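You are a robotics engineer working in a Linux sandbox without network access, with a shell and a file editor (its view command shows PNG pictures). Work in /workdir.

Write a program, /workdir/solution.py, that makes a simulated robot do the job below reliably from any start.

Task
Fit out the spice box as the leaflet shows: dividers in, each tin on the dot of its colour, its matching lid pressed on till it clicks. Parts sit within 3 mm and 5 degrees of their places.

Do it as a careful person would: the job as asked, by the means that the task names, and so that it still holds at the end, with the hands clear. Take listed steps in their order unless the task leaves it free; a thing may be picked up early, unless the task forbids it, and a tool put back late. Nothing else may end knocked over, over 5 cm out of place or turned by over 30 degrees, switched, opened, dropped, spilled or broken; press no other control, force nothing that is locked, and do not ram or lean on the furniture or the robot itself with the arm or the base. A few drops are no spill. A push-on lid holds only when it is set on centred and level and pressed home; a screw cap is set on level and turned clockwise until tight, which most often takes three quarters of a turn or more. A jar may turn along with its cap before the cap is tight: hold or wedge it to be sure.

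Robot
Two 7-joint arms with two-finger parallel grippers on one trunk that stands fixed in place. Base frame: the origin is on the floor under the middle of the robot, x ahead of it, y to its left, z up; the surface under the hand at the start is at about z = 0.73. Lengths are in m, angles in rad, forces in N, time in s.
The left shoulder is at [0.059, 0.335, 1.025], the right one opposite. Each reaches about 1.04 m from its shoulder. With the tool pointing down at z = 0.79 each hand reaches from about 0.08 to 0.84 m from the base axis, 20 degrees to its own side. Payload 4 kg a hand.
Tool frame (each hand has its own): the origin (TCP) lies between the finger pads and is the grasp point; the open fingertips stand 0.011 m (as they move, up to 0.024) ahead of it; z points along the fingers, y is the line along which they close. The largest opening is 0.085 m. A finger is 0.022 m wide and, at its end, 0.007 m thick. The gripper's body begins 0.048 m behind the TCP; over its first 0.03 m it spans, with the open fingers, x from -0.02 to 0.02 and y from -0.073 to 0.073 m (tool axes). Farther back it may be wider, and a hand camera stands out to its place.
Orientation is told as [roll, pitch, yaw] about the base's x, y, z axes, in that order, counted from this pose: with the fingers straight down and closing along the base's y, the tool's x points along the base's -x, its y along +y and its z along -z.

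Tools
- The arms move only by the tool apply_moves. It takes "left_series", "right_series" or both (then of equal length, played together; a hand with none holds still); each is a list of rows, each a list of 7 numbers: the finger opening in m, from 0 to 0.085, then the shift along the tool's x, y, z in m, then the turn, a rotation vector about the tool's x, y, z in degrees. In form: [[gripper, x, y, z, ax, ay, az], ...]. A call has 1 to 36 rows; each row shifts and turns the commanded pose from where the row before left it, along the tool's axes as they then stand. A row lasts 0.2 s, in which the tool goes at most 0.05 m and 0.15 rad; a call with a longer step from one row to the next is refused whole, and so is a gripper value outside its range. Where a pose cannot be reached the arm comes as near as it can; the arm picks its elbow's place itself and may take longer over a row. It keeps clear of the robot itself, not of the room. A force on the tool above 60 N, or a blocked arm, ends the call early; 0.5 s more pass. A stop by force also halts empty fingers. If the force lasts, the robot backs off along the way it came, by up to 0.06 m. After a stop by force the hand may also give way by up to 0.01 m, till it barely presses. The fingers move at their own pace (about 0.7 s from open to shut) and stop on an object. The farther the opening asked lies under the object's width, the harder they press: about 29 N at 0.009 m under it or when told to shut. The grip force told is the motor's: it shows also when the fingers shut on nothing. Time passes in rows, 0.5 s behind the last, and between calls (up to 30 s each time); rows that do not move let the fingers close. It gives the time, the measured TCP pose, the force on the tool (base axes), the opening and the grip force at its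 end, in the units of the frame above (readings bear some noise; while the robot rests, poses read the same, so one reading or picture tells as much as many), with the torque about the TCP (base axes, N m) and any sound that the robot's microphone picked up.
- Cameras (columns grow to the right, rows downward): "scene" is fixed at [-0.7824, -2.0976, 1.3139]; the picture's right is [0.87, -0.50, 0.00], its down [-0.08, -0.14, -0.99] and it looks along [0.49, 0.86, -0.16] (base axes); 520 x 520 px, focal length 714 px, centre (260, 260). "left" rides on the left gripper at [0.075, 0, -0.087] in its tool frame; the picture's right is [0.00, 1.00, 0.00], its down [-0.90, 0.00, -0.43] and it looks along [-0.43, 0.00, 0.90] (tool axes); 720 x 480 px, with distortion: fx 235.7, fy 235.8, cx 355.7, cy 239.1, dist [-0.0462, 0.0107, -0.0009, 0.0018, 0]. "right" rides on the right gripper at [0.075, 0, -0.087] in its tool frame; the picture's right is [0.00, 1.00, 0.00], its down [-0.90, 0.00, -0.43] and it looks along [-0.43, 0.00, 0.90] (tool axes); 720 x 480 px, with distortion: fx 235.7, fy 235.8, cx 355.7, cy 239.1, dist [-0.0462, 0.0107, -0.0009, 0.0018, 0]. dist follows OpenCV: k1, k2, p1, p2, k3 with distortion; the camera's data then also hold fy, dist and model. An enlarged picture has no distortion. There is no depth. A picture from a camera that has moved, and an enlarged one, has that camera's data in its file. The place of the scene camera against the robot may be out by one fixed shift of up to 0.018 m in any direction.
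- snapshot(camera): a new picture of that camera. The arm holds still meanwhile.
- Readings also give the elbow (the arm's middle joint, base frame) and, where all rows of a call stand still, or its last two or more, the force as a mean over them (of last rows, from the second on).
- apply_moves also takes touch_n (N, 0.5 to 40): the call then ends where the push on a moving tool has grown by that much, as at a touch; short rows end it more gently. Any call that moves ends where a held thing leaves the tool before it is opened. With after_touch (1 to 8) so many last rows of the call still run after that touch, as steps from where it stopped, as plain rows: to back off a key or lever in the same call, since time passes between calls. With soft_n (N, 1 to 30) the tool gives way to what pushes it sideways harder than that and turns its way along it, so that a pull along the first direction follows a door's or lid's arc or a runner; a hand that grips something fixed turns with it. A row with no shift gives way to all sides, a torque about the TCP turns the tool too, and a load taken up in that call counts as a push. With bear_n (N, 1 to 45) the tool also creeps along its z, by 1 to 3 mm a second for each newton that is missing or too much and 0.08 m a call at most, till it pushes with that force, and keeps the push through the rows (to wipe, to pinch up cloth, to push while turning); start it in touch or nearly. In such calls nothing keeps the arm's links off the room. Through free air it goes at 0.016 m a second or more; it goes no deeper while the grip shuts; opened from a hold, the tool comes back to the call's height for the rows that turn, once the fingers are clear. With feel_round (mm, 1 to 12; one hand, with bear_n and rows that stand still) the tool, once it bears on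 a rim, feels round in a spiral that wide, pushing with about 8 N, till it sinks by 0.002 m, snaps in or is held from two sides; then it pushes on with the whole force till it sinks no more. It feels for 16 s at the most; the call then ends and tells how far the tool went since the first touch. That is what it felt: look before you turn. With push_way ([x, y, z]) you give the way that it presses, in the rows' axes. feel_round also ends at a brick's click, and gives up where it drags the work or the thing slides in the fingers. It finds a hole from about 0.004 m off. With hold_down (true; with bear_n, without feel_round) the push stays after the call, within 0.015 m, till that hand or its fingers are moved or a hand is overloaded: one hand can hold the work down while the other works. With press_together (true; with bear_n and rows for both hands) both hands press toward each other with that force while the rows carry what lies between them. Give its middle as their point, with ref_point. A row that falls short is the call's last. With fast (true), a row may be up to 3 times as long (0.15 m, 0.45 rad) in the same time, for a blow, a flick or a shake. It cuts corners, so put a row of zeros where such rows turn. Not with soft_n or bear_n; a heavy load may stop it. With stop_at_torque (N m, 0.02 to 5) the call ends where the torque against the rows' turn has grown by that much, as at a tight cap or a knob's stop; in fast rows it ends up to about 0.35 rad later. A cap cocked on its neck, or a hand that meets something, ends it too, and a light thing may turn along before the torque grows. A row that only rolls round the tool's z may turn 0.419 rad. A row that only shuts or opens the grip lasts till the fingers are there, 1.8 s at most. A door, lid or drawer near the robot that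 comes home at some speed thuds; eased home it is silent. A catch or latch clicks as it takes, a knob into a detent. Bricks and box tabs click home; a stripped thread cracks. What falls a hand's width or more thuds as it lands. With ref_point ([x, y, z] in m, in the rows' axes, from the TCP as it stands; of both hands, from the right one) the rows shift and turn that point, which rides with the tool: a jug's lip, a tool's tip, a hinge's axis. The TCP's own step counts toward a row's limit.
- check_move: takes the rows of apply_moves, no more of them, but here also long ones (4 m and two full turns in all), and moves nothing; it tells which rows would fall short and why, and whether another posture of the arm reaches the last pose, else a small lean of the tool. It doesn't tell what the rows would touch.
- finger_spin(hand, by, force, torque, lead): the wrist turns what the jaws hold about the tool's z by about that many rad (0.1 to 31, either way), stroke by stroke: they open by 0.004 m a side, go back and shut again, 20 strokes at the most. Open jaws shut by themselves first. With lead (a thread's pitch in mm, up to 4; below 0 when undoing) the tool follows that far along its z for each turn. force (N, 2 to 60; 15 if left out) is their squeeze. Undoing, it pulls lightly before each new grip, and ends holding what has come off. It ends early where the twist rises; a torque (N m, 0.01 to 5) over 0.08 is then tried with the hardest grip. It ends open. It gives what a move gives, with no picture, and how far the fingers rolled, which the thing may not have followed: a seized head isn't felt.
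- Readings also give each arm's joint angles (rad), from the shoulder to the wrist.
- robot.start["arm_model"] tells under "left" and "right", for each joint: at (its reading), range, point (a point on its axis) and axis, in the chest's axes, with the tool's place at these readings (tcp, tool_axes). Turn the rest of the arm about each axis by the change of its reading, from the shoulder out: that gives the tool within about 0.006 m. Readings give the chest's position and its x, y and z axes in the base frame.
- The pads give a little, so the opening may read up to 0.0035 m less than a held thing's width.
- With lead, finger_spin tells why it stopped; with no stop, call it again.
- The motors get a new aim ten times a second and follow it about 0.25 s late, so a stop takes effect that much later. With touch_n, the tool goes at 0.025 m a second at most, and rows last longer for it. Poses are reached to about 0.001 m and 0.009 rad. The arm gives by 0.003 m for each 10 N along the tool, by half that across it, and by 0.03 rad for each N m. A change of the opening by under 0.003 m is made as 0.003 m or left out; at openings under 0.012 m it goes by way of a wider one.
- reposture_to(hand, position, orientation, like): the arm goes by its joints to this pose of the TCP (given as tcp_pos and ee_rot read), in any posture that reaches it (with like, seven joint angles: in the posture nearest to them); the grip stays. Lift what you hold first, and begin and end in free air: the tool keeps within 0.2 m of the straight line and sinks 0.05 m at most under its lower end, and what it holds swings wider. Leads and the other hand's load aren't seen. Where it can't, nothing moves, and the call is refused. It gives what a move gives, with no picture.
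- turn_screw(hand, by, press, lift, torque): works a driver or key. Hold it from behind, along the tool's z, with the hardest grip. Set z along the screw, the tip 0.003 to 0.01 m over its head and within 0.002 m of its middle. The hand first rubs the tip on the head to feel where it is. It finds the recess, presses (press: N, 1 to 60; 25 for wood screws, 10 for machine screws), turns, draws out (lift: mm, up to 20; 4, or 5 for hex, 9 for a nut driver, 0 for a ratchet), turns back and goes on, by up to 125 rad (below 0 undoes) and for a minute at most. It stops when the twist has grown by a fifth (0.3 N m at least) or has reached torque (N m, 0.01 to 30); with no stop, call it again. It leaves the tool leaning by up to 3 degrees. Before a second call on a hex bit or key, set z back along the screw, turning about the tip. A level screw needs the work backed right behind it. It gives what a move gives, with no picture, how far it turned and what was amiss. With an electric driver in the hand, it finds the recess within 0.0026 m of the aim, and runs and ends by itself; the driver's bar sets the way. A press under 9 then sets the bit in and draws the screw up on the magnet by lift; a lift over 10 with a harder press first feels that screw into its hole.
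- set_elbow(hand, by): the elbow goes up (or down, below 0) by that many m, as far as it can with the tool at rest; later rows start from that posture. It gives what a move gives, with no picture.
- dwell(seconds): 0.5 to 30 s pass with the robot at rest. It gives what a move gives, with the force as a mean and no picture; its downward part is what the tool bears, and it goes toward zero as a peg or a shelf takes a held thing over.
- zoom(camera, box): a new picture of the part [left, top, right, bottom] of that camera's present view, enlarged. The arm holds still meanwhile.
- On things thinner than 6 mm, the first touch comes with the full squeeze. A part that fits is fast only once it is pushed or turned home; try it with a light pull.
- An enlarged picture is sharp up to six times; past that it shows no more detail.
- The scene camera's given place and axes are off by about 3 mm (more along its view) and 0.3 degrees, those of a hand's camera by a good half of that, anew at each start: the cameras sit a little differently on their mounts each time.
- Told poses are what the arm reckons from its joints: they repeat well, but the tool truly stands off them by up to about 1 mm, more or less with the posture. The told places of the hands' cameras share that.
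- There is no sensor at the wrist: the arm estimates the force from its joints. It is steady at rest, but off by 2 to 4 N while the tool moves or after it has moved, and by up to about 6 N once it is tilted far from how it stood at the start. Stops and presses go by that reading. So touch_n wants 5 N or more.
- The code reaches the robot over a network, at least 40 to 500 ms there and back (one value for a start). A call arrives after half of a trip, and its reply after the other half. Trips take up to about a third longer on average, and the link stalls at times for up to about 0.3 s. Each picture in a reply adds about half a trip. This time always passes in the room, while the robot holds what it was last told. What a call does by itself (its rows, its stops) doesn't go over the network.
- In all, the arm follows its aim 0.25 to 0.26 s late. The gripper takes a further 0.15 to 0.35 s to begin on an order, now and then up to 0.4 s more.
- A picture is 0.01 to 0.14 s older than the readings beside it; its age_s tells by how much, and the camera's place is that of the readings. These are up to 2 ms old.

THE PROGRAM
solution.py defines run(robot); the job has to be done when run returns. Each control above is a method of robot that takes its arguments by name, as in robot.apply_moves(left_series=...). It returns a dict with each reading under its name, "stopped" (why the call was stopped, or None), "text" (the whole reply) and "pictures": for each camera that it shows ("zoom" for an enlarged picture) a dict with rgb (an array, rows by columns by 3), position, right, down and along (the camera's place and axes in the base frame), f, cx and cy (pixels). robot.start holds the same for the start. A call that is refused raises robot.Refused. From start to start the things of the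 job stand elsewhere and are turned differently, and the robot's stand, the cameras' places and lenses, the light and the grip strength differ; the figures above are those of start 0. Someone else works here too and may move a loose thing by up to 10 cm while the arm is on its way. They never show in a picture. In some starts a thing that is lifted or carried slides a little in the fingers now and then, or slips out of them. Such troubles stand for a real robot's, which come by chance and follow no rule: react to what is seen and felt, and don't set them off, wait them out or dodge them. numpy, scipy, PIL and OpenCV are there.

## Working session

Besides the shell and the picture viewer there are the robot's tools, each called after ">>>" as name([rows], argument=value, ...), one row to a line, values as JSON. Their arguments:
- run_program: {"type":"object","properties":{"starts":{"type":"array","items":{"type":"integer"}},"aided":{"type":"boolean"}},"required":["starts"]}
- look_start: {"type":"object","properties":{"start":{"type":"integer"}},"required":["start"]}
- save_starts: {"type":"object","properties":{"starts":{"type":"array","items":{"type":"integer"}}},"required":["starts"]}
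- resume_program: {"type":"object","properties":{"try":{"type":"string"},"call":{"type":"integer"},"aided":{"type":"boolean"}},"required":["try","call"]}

Start 0 reads:
clock: 0.0
left_tcp_pos: [0.4307, 0.5321, 1.0658]
left_ee_rot: [0.0, 0.0, 0.002]
left_wrist_force: [0.0, 0.0, 0.0]
left_wrist_torque: [0.0, 0.0, 0.0]
left_gripper_width: 0.0852
left_grasp_force: 0.1
left_joint angles: [-0.155, 0.279, 0.469, 1.489, -0.127, 1.403, -2.512]
left_elbow: [0.1758, 0.354, 1.4279]
right_tcp_pos: [0.3712, 0.062, 1.0044]
right_ee_rot: [0.002, 0.0, 0.0]
right_wrist_force: [0.0, 0.0, 0.0]
right_wrist_torque: [0.0, 0.0, 0.0]
right_gripper_width: 0.0852
right_grasp_force: 0.0
right_joint angles: [0.906, 0.487, 0.016, 1.351, -0.009, 1.302, 2.251]
right_elbow: [0.186, -0.178, 1.3971]
chest position: [-0.0002, 0.0, 1.0251]
chest axes: [[1.0, 0.0004, 0.0], [-0.0004, 1.0, 0.0], [0.0, 0.0, 1.0]]
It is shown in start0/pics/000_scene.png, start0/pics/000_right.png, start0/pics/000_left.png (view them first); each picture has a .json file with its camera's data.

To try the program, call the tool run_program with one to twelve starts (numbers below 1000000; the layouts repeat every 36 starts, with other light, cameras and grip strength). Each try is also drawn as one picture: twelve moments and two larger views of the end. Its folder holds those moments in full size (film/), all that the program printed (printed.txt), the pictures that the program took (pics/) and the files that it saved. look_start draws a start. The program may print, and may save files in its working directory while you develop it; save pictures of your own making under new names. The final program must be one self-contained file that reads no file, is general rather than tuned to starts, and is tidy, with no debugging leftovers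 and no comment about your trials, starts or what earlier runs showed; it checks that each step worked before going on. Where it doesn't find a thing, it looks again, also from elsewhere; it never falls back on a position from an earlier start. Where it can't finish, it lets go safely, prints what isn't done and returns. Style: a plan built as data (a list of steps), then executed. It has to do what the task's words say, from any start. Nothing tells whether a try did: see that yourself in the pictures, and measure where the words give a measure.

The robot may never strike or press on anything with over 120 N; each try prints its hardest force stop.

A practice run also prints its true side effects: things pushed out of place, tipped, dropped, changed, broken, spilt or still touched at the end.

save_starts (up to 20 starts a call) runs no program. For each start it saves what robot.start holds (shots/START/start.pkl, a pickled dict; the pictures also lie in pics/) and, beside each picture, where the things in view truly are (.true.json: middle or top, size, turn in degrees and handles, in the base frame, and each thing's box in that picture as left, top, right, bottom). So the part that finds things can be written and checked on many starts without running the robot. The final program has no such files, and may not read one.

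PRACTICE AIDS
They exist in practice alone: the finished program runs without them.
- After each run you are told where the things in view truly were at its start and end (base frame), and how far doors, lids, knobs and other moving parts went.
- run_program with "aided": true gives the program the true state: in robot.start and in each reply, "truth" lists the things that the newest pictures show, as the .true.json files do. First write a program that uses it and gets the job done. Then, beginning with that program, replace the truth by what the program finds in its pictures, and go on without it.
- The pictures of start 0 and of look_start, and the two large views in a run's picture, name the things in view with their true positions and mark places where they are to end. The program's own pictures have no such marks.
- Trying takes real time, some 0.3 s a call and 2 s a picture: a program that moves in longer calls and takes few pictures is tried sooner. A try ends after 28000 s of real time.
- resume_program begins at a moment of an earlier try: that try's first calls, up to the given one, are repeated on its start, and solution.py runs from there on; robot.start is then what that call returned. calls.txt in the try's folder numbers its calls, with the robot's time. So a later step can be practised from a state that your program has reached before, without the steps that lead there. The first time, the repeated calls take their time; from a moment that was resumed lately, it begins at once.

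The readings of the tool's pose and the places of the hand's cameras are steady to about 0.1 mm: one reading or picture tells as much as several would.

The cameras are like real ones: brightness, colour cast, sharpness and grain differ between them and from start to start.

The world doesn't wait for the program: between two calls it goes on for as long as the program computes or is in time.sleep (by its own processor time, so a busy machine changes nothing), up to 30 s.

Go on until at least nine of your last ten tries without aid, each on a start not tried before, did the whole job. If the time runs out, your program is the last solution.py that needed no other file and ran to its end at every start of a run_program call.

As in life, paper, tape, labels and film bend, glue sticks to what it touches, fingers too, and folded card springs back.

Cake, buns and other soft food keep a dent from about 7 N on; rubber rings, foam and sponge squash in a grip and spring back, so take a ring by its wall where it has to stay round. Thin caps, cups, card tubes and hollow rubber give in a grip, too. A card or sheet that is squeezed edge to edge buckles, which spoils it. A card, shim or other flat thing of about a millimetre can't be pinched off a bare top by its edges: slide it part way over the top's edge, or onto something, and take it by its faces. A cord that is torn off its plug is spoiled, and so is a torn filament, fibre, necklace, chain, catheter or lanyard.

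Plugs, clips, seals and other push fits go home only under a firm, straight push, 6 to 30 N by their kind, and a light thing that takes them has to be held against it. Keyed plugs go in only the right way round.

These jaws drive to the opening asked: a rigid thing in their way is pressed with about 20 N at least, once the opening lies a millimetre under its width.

```bash
cd /workdir; ls -laR . | head -50; nproc; free -g; python3 -c "import numpy, scipy, cv2, PIL; print(numpy.__version__, scipy.__version__, cv2.__version__, PIL.__version__)"; for f in start0/pics/*.json; do echo $f; cat $f; echo; done
```

```text
.:
total 16
drwxr-xr-x  4 agent agent 4096 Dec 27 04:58 .
drwxr-xr-x 22 root  root  4096 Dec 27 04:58 ..
drwxr-xr-x  2 agent agent 4096 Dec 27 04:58 pics
drwxr-xr-x  3 agent agent 4096 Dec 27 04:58 start0

./pics:
total 8
drwxr-xr-x 2 agent agent 4096 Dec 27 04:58 .
drwxr-xr-x 4 agent agent 4096 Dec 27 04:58 ..

./start0:
total 12
drwxr-xr-x 3 agent agent 4096 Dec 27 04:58 .
drwxr-xr-x 4 agent agent 4096 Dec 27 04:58 ..
drwxr-xr-x 2 agent agent 4096 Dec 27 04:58 pics

./start0/pics:
total 1240
drwxr-xr-x 2 agent agent   4096 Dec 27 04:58 .
drwxr-xr-x 3 agent agent   4096 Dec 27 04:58 ..
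-rw-r--r-- 1 agent agent    273 Jan  1  1970 000_left.json
-rw-r--r-- 1 agent agent 399386 Jan  1  1970 000_left.png
-rw-r--r-- 1 agent agent    271 Jan  1  1970 000_right.json
-rw-r--r-- 1 agent agent 471196 Jan  1  1970 000_right.png
-rw-r--r-- 1 agent agent    198 Jan  1  1970 000_scene.json
-rw-r--r-- 1 agent agent 369029 Jan  1  1970 000_scene.png
2
               total        used        free      shared  buff/cache   available
Mem:               3           0           3           0           0           3
Swap:              0           0           0
2.3.5 1.16.1 4.12.0 12.3.0
start0/pics/000_left.json
{"position": [0.3562, 0.5318, 1.1524], "right": [-0.002, 1.0, 0.0004], "down": [0.9026, 0.0016, 0.4305], "along": [0.4305, 0.0011, -0.9026], "f": 235.7, "cx": 355.7, "cy": 239.1, "fy": 235.8, "dist": [-0.0462, 0.0107, -0.0009, 0.0018, 0], "model": "radial", "age_s": 0.047}
start0/pics/000_right.json
{"position": [0.2959, 0.0618, 1.0918], "right": [-0.0009, 1.0, 0.002], "down": [0.9029, -0.0, 0.4297], "along": [0.4297, 0.0021, -0.9029], "f": 235.7, "cx": 355.7, "cy": 239.1, "fy": 235.8, "dist": [-0.0462, 0.0107, -0.0009, 0.0018, 0], "model": "radial", "age_s": 0.046}
start0/pics/000_scene.json
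{"position": [-0.7824, -2.0976, 1.3139], "right": [0.8683, -0.4961, 0.0], "down": [-0.0799, -0.1398, -0.987], "along": [0.4897, 0.8569, -0.161], "f": 714.3, "cx": 260.0, "cy": 260.0, "age_s": 0.076}
```

View /workdir/start0/pics/000_scene.png

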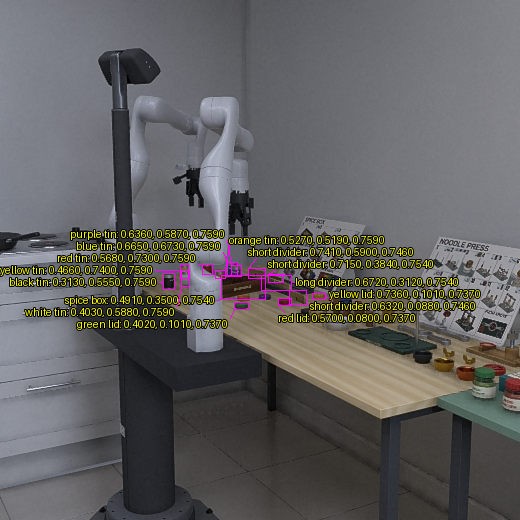

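View /workdir/start0/pics/000_right.png

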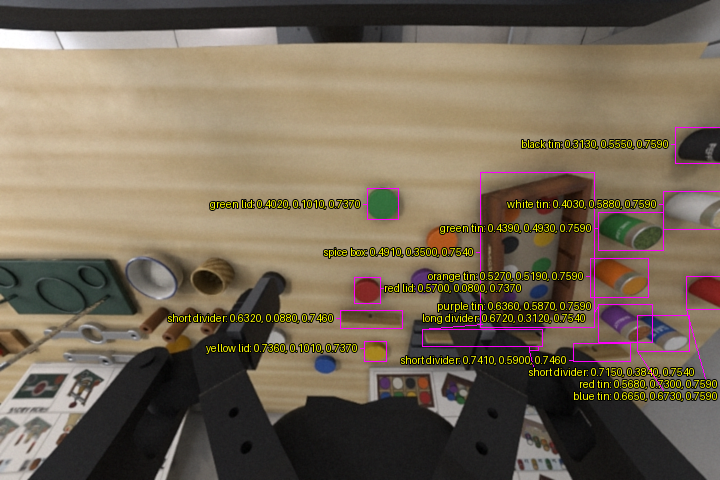

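View /workdir/start0/pics/000_left.png

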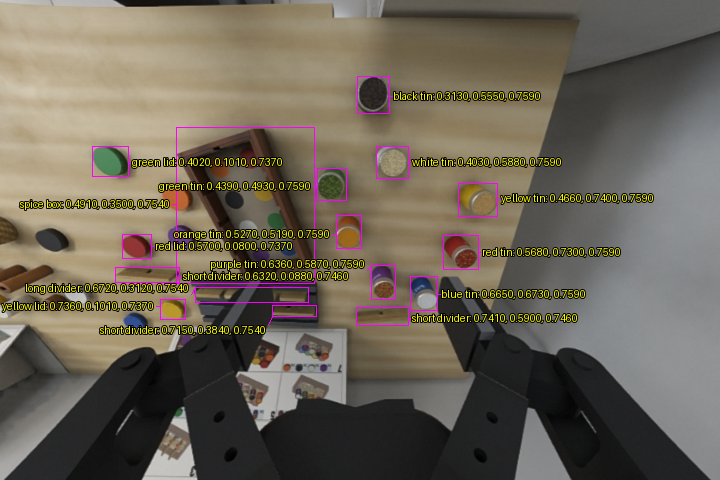

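>>> save_starts(starts=[0,1,2,3,4,5,6,7,8,9,10,11,12,13,14,15,16,17])

```text
shots/0: start.pkl, pics/000_scene.true.json, pics/000_right.true.json, pics/000_left.true.json
shots/1: start.pkl, pics/000_scene.true.json, pics/000_right.true.json, pics/000_left.true.json
shots/2: start.pkl, pics/000_scene.true.json, pics/000_right.true.json, pics/000_left.true.json
shots/3: start.pkl, pics/000_scene.true.json, pics/000_right.true.json, pics/000_left.true.json
shots/4: start.pkl, pics/000_scene.true.json, pics/000_right.true.json, pics/000_left.true.json
shots/5: start.pkl, pics/000_scene.true.json, pics/000_right.true.json, pics/000_left.true.json
shots/6: start.pkl, pics/000_scene.true.json, pics/000_right.true.json, pics/000_left.true.json
shots/7: start.pkl, pics/000_scene.true.json, pics/000_right.true.json, pics/000_left.true.json
shots/8: start.pkl, pics/000_scene.true.json, pics/000_right.true.json, pics/000_left.true.json
shots/9: start.pkl, pics/000_scene.true.json, pics/000_right.true.json, pics/000_left.true.json
shots/10: start.pkl, pics/000_scene.true.json, pics/000_right.true.json, pics/000_left.true.json
shots/11: start.pkl, pics/000_scene.true.json, pics/000_right.true.json, pics/000_left.true.json
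shots/12: start.pkl, pics/000_scene.true.json, pics/000_right.true.json, pics/000_left.true.json
shots/13: start.pkl, pics/000_scene.true.json, pics/000_right.true.json, pics/000_left.true.json
shots/14: start.pkl, pics/000_scene.true.json, pics/000_right.true.json, pics/000_left.true.json
shots/15: start.pkl, pics/000_scene.true.json, pics/000_right.true.json, pics/000_left.true.json
shots/16: start.pkl, pics/000_scene.true.json, pics/000_right.true.json, pics/000_left.true.json
shots/17: start.pkl, pics/000_scene.true.json, pics/000_right.true.json, pics/000_left.true.json
```

>>> look_start(start=1)

```text
clock: 0.0
left_tcp_pos: [0.4318, 0.6039, 1.0677]
left_ee_rot: [0.0, 0.002, 0.0]
left_wrist_force: [0.0, 0.0, 0.0]
left_wrist_torque: [0.0, 0.0, 0.0]
left_gripper_width: 0.0851
left_grasp_force: 0.0
left_joint angles: [-0.332, 0.379, 0.466, 1.347, -0.168, 1.456, -2.353]
left_elbow: [0.208, 0.3866, 1.4149]
right_tcp_pos: [0.3734, 0.0463, 1.0697]
right_ee_rot: [0.0, 0.0, 0.0]
right_wrist_force: [0.0, 0.0, 0.0]
right_wrist_torque: [0.0, 0.0, 0.0]
right_gripper_width: 0.0851
right_grasp_force: 0.0
right_joint angles: [0.869, 0.433, -0.007, 1.225, 0.003, 1.484, 2.265]
right_elbow: [0.1781, -0.1979, 1.407]
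chest position: [-0.0001, -0.0001, 1.0247]
chest axes: [[1.0, 0.0, 0.0], [0.0, 1.0, 0.0], [0.0, 0.0, 1.0]]
pictures: runs/002_start1/pics/000_scene.png, runs/002_start1/pics/000_right.png, runs/002_start1/pics/000_left.png
```

>>> save_starts(starts=[18,19,20,21,22,23,24,25,26,27,28,29,30,31,32,33,34,35])

```text
shots/18: start.pkl, pics/000_scene.true.json, pics/000_right.true.json, pics/000_left.true.json
shots/19: start.pkl, pics/000_scene.true.json, pics/000_right.true.json, pics/000_left.true.json
shots/20: start.pkl, pics/000_scene.true.json, pics/000_right.true.json, pics/000_left.true.json
shots/21: start.pkl, pics/000_scene.true.json, pics/000_right.true.json, pics/000_left.true.json
shots/22: start.pkl, pics/000_scene.true.json, pics/000_right.true.json, pics/000_left.true.json
shots/23: start.pkl, pics/000_scene.true.json, pics/000_right.true.json, pics/000_left.true.json
shots/24: start.pkl, pics/000_scene.true.json, pics/000_right.true.json, pics/000_left.true.json
shots/25: start.pkl, pics/000_scene.true.json, pics/000_right.true.json, pics/000_left.true.json
shots/26: start.pkl, pics/000_scene.true.json, pics/000_right.true.json, pics/000_left.true.json
shots/27: start.pkl, pics/000_scene.true.json, pics/000_right.true.json, pics/000_left.true.json
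shots/28: start.pkl, pics/000_scene.true.json, pics/000_right.true.json, pics/000_left.true.json
shots/29: start.pkl, pics/000_scene.true.json, pics/000_right.true.json, pics/000_left.true.json
shots/30: start.pkl, pics/000_scene.true.json, pics/000_right.true.json, pics/000_left.true.json
shots/31: start.pkl, pics/000_scene.true.json, pics/000_right.true.json, pics/000_left.true.json
shots/32: start.pkl, pics/000_scene.true.json, pics/000_right.true.json, pics/000_left.true.json
shots/33: start.pkl, pics/000_scene.true.json, pics/000_right.true.json, pics/000_left.true.json
shots/34: start.pkl, pics/000_scene.true.json, pics/000_right.true.json, pics/000_left.true.json
shots/35: start.pkl, pics/000_scene.true.json, pics/000_right.true.json, pics/000_left.true.json
```

```bash
cd /workdir; ls shots/0 shots/0/pics; for c in scene left right; do python3 -c "
import json
d=json.load(open('shots/0/pics/000_$c.true.json'))
print(type(d))
for x in (d if isinstance(d,list) else d.items()): print(x)
"; echo; done; python3 -c "
import pickle
d=pickle.load(open('shots/0/start.pkl','rb'))
for k,v in d.items():
    if k!='pictures': print(k,':',v)
for k,v in d['pictures'].items(): print(k,{a:(b if a!='rgb' else b.shape) for a,b in v.items()})
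"
```

```text
shots/0:
pics
start.pkl

shots/0/pics:
000_left.json
000_left.png
000_left.true.json
000_right.json
000_right.png
000_right.true.json
000_scene.json
000_scene.png
000_scene.true.json
<class 'dict'>
('time_s', 0.0)
('things', [{'name': 'spice box', 'centre': [0.491, 0.35, 0.754], 'size': [0.248, 0.132, 0.048], 'yaw': 15.0, 'tilt': 0, 'foot_top_z': [0.73, 0.778], 'box': [221, 275, 265, 299]}, {'name': 'long divider', 'centre': [0.672, 0.312, 0.754], 'size': [0.231, 0.008, 0.032], 'yaw': -92.0, 'tilt': 0, 'foot_top_z': [0.738, 0.77], 'box': [261, 275, 291, 290]}, {'name': 'short divider', 'centre': [0.715, 0.384, 0.754], 'size': [0.115, 0.008, 0.032], 'yaw': -92.0, 'tilt': 0, 'foot_top_z': [0.738, 0.77], 'box': [268, 274, 283, 282]}, {'name': 'short divider', 'centre': [0.741, 0.59, 0.746], 'size': [0.115, 0.008, 0.032], 'yaw': -82.0, 'tilt': 0, 'foot_top_z': [0.73, 0.762], 'box': [248, 268, 265, 278]}, {'name': 'short divider', 'centre': [0.632, 0.088, 0.746], 'size': [0.115, 0.008, 0.032], 'yaw': 86.0, 'tilt': 0, 'foot_top_z': [0.73, 0.762], 'box': [289, 290, 306, 304]}, {'name': 'red tin', 'centre': [0.568, 0.73, 0.759], 'size': [0.042, 0.042, 0.058], 'yaw': -144.0, 'tilt': 0, 'foot_top_z': [0.73, 0.788], 'box': [202, 264, 212, 274]}, {'name': 'yellow tin', 'centre': [0.466, 0.74, 0.759], 'size': [0.042, 0.042, 0.058], 'yaw': 131.0, 'tilt': 0, 'foot_top_z': [0.73, 0.788], 'box': [180, 264, 188, 278]}, {'name': 'green tin', 'centre': [0.439, 0.493, 0.759], 'size': [0.042, 0.042, 0.058], 'yaw': -11.0, 'tilt': 0, 'foot_top_z': [0.73, 0.788]}, {'name': 'blue tin', 'centre': [0.665, 0.673, 0.759], 'size': [0.042, 0.042, 0.058], 'yaw': -39.0, 'tilt': 0, 'foot_top_z': [0.73, 0.788], 'box': [227, 262, 237, 276]}, {'name': 'orange tin', 'centre': [0.527, 0.519, 0.759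], 'size': [0.042, 0.042, 0.058], 'yaw': 113.0, 'tilt': 0, 'foot_top_z': [0.73, 0.788], 'box': [215, 270, 225, 278]}, {'name': 'black tin', 'centre': [0.313, 0.555, 0.759], 'size': [0.042, 0.042, 0.058], 'yaw': 39.0, 'tilt': 0, 'foot_top_z': [0.73, 0.788], 'box': [163, 273, 174, 289]}, {'name': 'white tin', 'centre': [0.403, 0.588, 0.759], 'size': [0.042, 0.042, 0.058], 'yaw': 141.0, 'tilt': 0, 'foot_top_z': [0.73, 0.788], 'box': [181, 270, 189, 286]}, {'name': 'purple tin', 'centre': [0.636, 0.587, 0.759], 'size': [0.042, 0.042, 0.058], 'yaw': -28.0, 'tilt': 0, 'foot_top_z': [0.73, 0.788], 'box': [231, 265, 241, 276]}, {'name': 'red lid', 'centre': [0.57, 0.08, 0.737], 'size': [0.048, 0.048, 0.014], 'yaw': -173.0, 'tilt': 0, 'foot_top_z': [0.73, 0.743], 'box': [278, 298, 291, 305]}, {'name': 'yellow lid', 'centre': [0.736, 0.101, 0.737], 'size': [0.048, 0.048, 0.014], 'yaw': -101.0, 'tilt': 0, 'foot_top_z': [0.73, 0.743], 'box': [312, 293, 325, 299]}, {'name': 'green lid', 'centre': [0.402, 0.101, 0.737], 'size': [0.048, 0.048, 0.014], 'yaw': 14.0, 'tilt': 0, 'foot_top_z': [0.73, 0.743], 'box': [234, 302, 248, 309]}])

<class 'dict'>
('time_s', 0.0)
('things', [{'name': 'spice box', 'centre': [0.491, 0.35, 0.754], 'size': [0.248, 0.132, 0.048], 'yaw': 15.0, 'tilt': 0, 'foot_top_z': [0.73, 0.778], 'box': [176, 127, 314, 283]}, {'name': 'long divider', 'centre': [0.672, 0.312, 0.754], 'size': [0.231, 0.008, 0.032], 'yaw': -92.0, 'tilt': 0, 'foot_top_z': [0.738, 0.77], 'box': [195, 287, 308, 302]}, {'name': 'short divider', 'centre': [0.715, 0.384, 0.754], 'size': [0.115, 0.008, 0.032], 'yaw': -92.0, 'tilt': 0, 'foot_top_z': [0.738, 0.77], 'box': [272, 305, 316, 316]}, {'name': 'short divider', 'centre': [0.741, 0.59, 0.746], 'size': [0.115, 0.008, 0.032], 'yaw': -82.0, 'tilt':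 0, 'foot_top_z': [0.73, 0.762], 'box': [356, 307, 408, 325]}, {'name': 'short divider', 'centre': [0.632, 0.088, 0.746], 'size': [0.115, 0.008, 0.032], 'yaw': 86.0, 'tilt': 0, 'foot_top_z': [0.73, 0.762], 'box': [115, 267, 179, 282]}, {'name': 'red tin', 'centre': [0.568, 0.73, 0.759], 'size': [0.042, 0.042, 0.058], 'yaw': -144.0, 'tilt': 0, 'foot_top_z': [0.73, 0.788], 'box': [443, 235, 478, 269]}, {'name': 'yellow tin', 'centre': [0.466, 0.74, 0.759], 'size': [0.042, 0.042, 0.058], 'yaw': 131.0, 'tilt': 0, 'foot_top_z': [0.73, 0.788], 'box': [458, 183, 497, 216]}, {'name': 'green tin', 'centre': [0.439, 0.493, 0.759], 'size': [0.042, 0.042, 0.058], 'yaw': -11.0, 'tilt': 0, 'foot_top_z': [0.73, 0.788], 'box': [317, 168, 346, 200]}, {'name': 'blue tin', 'centre': [0.665, 0.673, 0.759], 'size': [0.042, 0.042, 0.058], 'yaw': -39.0, 'tilt': 0, 'foot_top_z': [0.73, 0.788], 'box': [410, 276, 437, 310]}, {'name': 'orange tin', 'centre': [0.527, 0.519, 0.759], 'size': [0.042, 0.042, 0.058], 'yaw': 113.0, 'tilt': 0, 'foot_top_z': [0.73, 0.788], 'box': [336, 215, 361, 248]}, {'name': 'black tin', 'centre': [0.313, 0.555, 0.759], 'size': [0.042, 0.042, 0.058], 'yaw': 39.0, 'tilt': 0, 'foot_top_z': [0.73, 0.788], 'box': [357, 76, 389, 113]}, {'name': 'white tin', 'centre': [0.403, 0.588, 0.759], 'size': [0.042, 0.042, 0.058], 'yaw': 141.0, 'tilt': 0, 'foot_top_z': [0.73, 0.788], 'box': [376, 146, 408, 178]}, {'name': 'purple tin', 'centre': [0.636, 0.587, 0.759], 'size': [0.042, 0.042, 0.058], 'yaw': -28.0, 'tilt': 0, 'foot_top_z': [0.73, 0.788], 'box': [371, 265, 395, 299]}, {'name': 'red lid', 'centre': [0.57, 0.08, 0.737], 'size': [0.048, 0.048, 0.014], 'yaw': -173.0, 'tilt': 0, 'foot_top_z': [0.73, 0.743], 'box': [122, 234, 151, 258]}, {'name': 'yellow lid', 'centre': [0.736,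 0.101, 0.737], 'size': [0.048, 0.048, 0.014], 'yaw': -101.0, 'tilt': 0, 'foot_top_z': [0.73, 0.743], 'box': [160, 299, 185, 319]}, {'name': 'green lid', 'centre': [0.402, 0.101, 0.737], 'size': [0.048, 0.048, 0.014], 'yaw': 14.0, 'tilt': 0, 'foot_top_z': [0.73, 0.743], 'box': [92, 146, 128, 176]}])

<class 'dict'>
('time_s', 0.0)
('things', [{'name': 'spice box', 'centre': [0.491, 0.35, 0.754], 'size': [0.248, 0.132, 0.048], 'yaw': 15.0, 'tilt': 0, 'foot_top_z': [0.73, 0.778], 'box': [480, 172, 594, 327]}, {'name': 'long divider', 'centre': [0.672, 0.312, 0.754], 'size': [0.231, 0.008, 0.032], 'yaw': -92.0, 'tilt': 0, 'foot_top_z': [0.738, 0.77], 'box': [422, 329, 542, 346]}, {'name': 'short divider', 'centre': [0.715, 0.384, 0.754], 'size': [0.115, 0.008, 0.032], 'yaw': -92.0, 'tilt': 0, 'foot_top_z': [0.738, 0.77], 'box': [529, 346, 538, 350]}, {'name': 'short divider', 'centre': [0.741, 0.59, 0.746], 'size': [0.115, 0.008, 0.032], 'yaw': -82.0, 'tilt': 0, 'foot_top_z': [0.73, 0.762], 'box': [573, 343, 630, 361]}, {'name': 'short divider', 'centre': [0.632, 0.088, 0.746], 'size': [0.115, 0.008, 0.032], 'yaw': 86.0, 'tilt': 0, 'foot_top_z': [0.73, 0.762], 'box': [340, 310, 402, 328]}, {'name': 'red tin', 'centre': [0.568, 0.73, 0.759], 'size': [0.042, 0.042, 0.058], 'yaw': -144.0, 'tilt': 0, 'foot_top_z': [0.73, 0.788], 'box': [686, 276, 724, 309]}, {'name': 'yellow tin', 'centre': [0.466, 0.74, 0.759], 'size': [0.042, 0.042, 0.058], 'yaw': 131.0, 'tilt': 0, 'foot_top_z': [0.73, 0.788]}, {'name': 'green tin', 'centre': [0.439, 0.493, 0.759], 'size': [0.042, 0.042, 0.058], 'yaw': -11.0, 'tilt': 0, 'foot_top_z': [0.73, 0.788], 'box': [598, 212, 663, 250]}, {'name': 'blue tin', 'centre': [0.665, 0.673, 0.759], 'size': [0.042, 0.042, 0.058], 'yaw': -39.0, 'tilt': 0, 'foot_top_z':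 [0.73, 0.788], 'box': [637, 315, 689, 351]}, {'name': 'orange tin', 'centre': [0.527, 0.519, 0.759], 'size': [0.042, 0.042, 0.058], 'yaw': 113.0, 'tilt': 0, 'foot_top_z': [0.73, 0.788], 'box': [590, 258, 648, 297]}, {'name': 'black tin', 'centre': [0.313, 0.555, 0.759], 'size': [0.042, 0.042, 0.058], 'yaw': 39.0, 'tilt': 0, 'foot_top_z': [0.73, 0.788], 'box': [675, 127, 725, 163]}, {'name': 'white tin', 'centre': [0.403, 0.588, 0.759], 'size': [0.042, 0.042, 0.058], 'yaw': 141.0, 'tilt': 0, 'foot_top_z': [0.73, 0.788], 'box': [663, 191, 724, 229]}, {'name': 'purple tin', 'centre': [0.636, 0.587, 0.759], 'size': [0.042, 0.042, 0.058], 'yaw': -28.0, 'tilt': 0, 'foot_top_z': [0.73, 0.788], 'box': [598, 304, 652, 342]}, {'name': 'red lid', 'centre': [0.57, 0.08, 0.737], 'size': [0.048, 0.048, 0.014], 'yaw': -173.0, 'tilt': 0, 'foot_top_z': [0.73, 0.743], 'box': [354, 277, 380, 303]}, {'name': 'yellow lid', 'centre': [0.736, 0.101, 0.737], 'size': [0.048, 0.048, 0.014], 'yaw': -101.0, 'tilt': 0, 'foot_top_z': [0.73, 0.743], 'box': [364, 341, 386, 361]}, {'name': 'green lid', 'centre': [0.402, 0.101, 0.737], 'size': [0.048, 0.048, 0.014], 'yaw': 14.0, 'tilt': 0, 'foot_top_z': [0.73, 0.743], 'box': [367, 188, 398, 219]}])

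stopped : None
text : clock: 0.0
left_tcp_pos: [0.4307, 0.5321, 1.0658]
left_ee_rot: [0.0, 0.0, 0.002]
left_wrist_force: [0.0, 0.0, 0.0]
left_wrist_torque: [0.0, 0.0, 0.0]
left_gripper_width: 0.0852
left_grasp_force: 0.1
left_joint angles: [-0.155, 0.279, 0.469, 1.489, -0.127, 1.403, -2.512]
left_elbow: [0.1758, 0.354, 1.4279]
right_tcp_pos: [0.3712, 0.062, 1.0044]
right_ee_rot: [0.002, 0.0, 0.0]
right_wrist_force: [0.0, 0.0, 0.0]
right_wrist_torque: [0.0, 0.0, 0.0]
right_gripper_width: 0.0852
right_grasp_force: 0.0
right_joint angles: [0.906, 0.487, 0.016, 1.351, -0.009, 1.302, 2.251]
right_elbow: [0.186, -0.178, 1.3971]
chest position: [-0.0002, 0.0, 1.0251]
chest axes: [[1.0, 0.0004, 0.0], [-0.0004, 1.0, 0.0], [0.0, 0.0, 1.0]]
clock : 0.0
left_tcp_pos : [0.4307, 0.5321, 1.0658]
left_ee_rot : [0.0, 0.0, 0.002]
left_wrist_force : [0.0, 0.0, 0.0]
left_wrist_torque : [0.0, 0.0, 0.0]
left_gripper_width : 0.0852
left_grasp_force : 0.1
left_joint angles : [-0.155, 0.279, 0.469, 1.489, -0.127, 1.403, -2.512]
left_elbow : [0.1758, 0.354, 1.4279]
right_tcp_pos : [0.3712, 0.062, 1.0044]
right_ee_rot : [0.002, 0.0, 0.0]
right_wrist_force : [0.0, 0.0, 0.0]
right_wrist_torque : [0.0, 0.0, 0.0]
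right_gripper_width : 0.0852
right_grasp_force : 0.0
right_joint angles : [0.906, 0.487, 0.016, 1.351, -0.009, 1.302, 2.251]
right_elbow : [0.186, -0.178, 1.3971]
chest position : [-0.0002, 0.0, 1.0251]
chest axes : [[1.0, 0.0004, 0.0], [-0.0004, 1.0, 0.0], [0.0, 0.0, 1.0]]
arm_model : {'left': {'at': [-0.15533, 0.27943, 0.47002, 1.48824, -0.12723, 1.40377, -2.51153], 'range': [[-3.05433, 3.05433], [-2.19911, 2.19911], [-3.05433, 3.05433], [0.03491, 2.53073], [-3.05433, 3.05433], [-2.04204, 2.04204], [-3.05433, 3.05433]], 'point': [[0.06, 0.33, -0.1284], [0.0592, 0.3353, 0.0], [0.1155, 0.3506, 0.2022], [0.1765, 0.3544, 0.4036], [0.3461, 0.4704, 0.3683], [0.4305, 0.5319, 0.3507], [0.4307, 0.5318, 0.1832]], 'axis': [[0.0, 0.0, -1.0], [-0.1548, 0.988, 0.0], [0.2725, 0.0427, 0.9612], [-0.5681, 0.8134, 0.1249], [0.7964, 0.5816, -0.1659], [-0.5898, 0.8075, -0.0001], [0.0004, 0.0002, -1.0]], 'slides': [False, False, False, False, False, False, False], 'tcp': [0.4308, 0.5318, 0.0412], 'tool_axes': [[-1.0, -0.0007, -0.0004], [-0.0007, 1.0, 0.0002], [0.0004, 0.0002, -1.0]]}, 'right': {'at': [0.9053, 0.48642, 0.01518, 1.35123, -0.00855, 1.30254, 2.25182], 'range': [[-3.05433, 3.05433], [-2.19911, 2.19911], [-3.05433, 3.05433], [0.03491, 2.53073], [-3.05433, 3.05433], [-2.04204, 2.04204], [-3.05433, 3.05433]], 'point': [[0.06, -0.33, -0.1284], [0.0642, -0.3333, 0.0], [0.13, -0.2599, 0.186], [0.1857, -0.1785, 0.3719], [0.3073, -0.0183, 0.3169], [0.3715, 0.0612, 0.289], [0.3714, 0.0616, 0.1215]], 'axis': [[0.0, 0.0, 1.0], [-0.7866, 0.6175, 0.0], [-0.2887, -0.3677, -0.884], [-0.7782, 0.6279, -0.0071], [-0.6072, -0.7495, 0.2637], [-0.7768, 0.6297, 0.0012], [0.0001, -0.0018, 1.0]], 'slides': [False, False, False, False, False, False, False], 'tcp': [0.3714, 0.0619, -0.0205], 'tool_axes':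 [[-1.0, 0.0002, 0.0001], [0.0002, 1.0, 0.0018], [-0.0001, 0.0018, -1.0]]}}
scene {'position': array([-0.7824, -2.0976,  1.3139]), 'right': array([ 0.8683, -0.4961,  0.    ]), 'down': array([-0.0799, -0.1398, -0.987 ]), 'along': array([ 0.4897,  0.8569, -0.161 ]), 'f': 714.3, 'cx': 260.0, 'cy': 260.0, 'age_s': 0.076, 'rgb': (520, 520, 3)}
right {'position': array([0.2959, 0.0618, 1.0918]), 'right': array([-9.e-04,  1.e+00,  2.e-03]), 'down': array([ 0.9029, -0.    ,  0.4297]), 'along': array([ 0.4297,  0.0021, -0.9029]), 'f': 235.7, 'cx': 355.7, 'cy': 239.1, 'fy': 235.8, 'dist': array([-0.0462,  0.0107, -0.0009,  0.0018,  0.    ]), 'model': 'radial', 'age_s': 0.046, 'rgb': (480, 720, 3)}
left {'position': array([0.3562, 0.5318, 1.1524]), 'right': array([-2.e-03,  1.e+00,  4.e-04]), 'down': array([0.9026, 0.0016, 0.4305]), 'along': array([ 0.4305,  0.0011, -0.9026]), 'f': 235.7, 'cx': 355.7, 'cy': 239.1, 'fy': 235.8, 'dist': array([-0.0462,  0.0107, -0.0009,  0.0018,  0.    ]), 'model': 'radial', 'age_s': 0.047, 'rgb': (480, 720, 3)}
```

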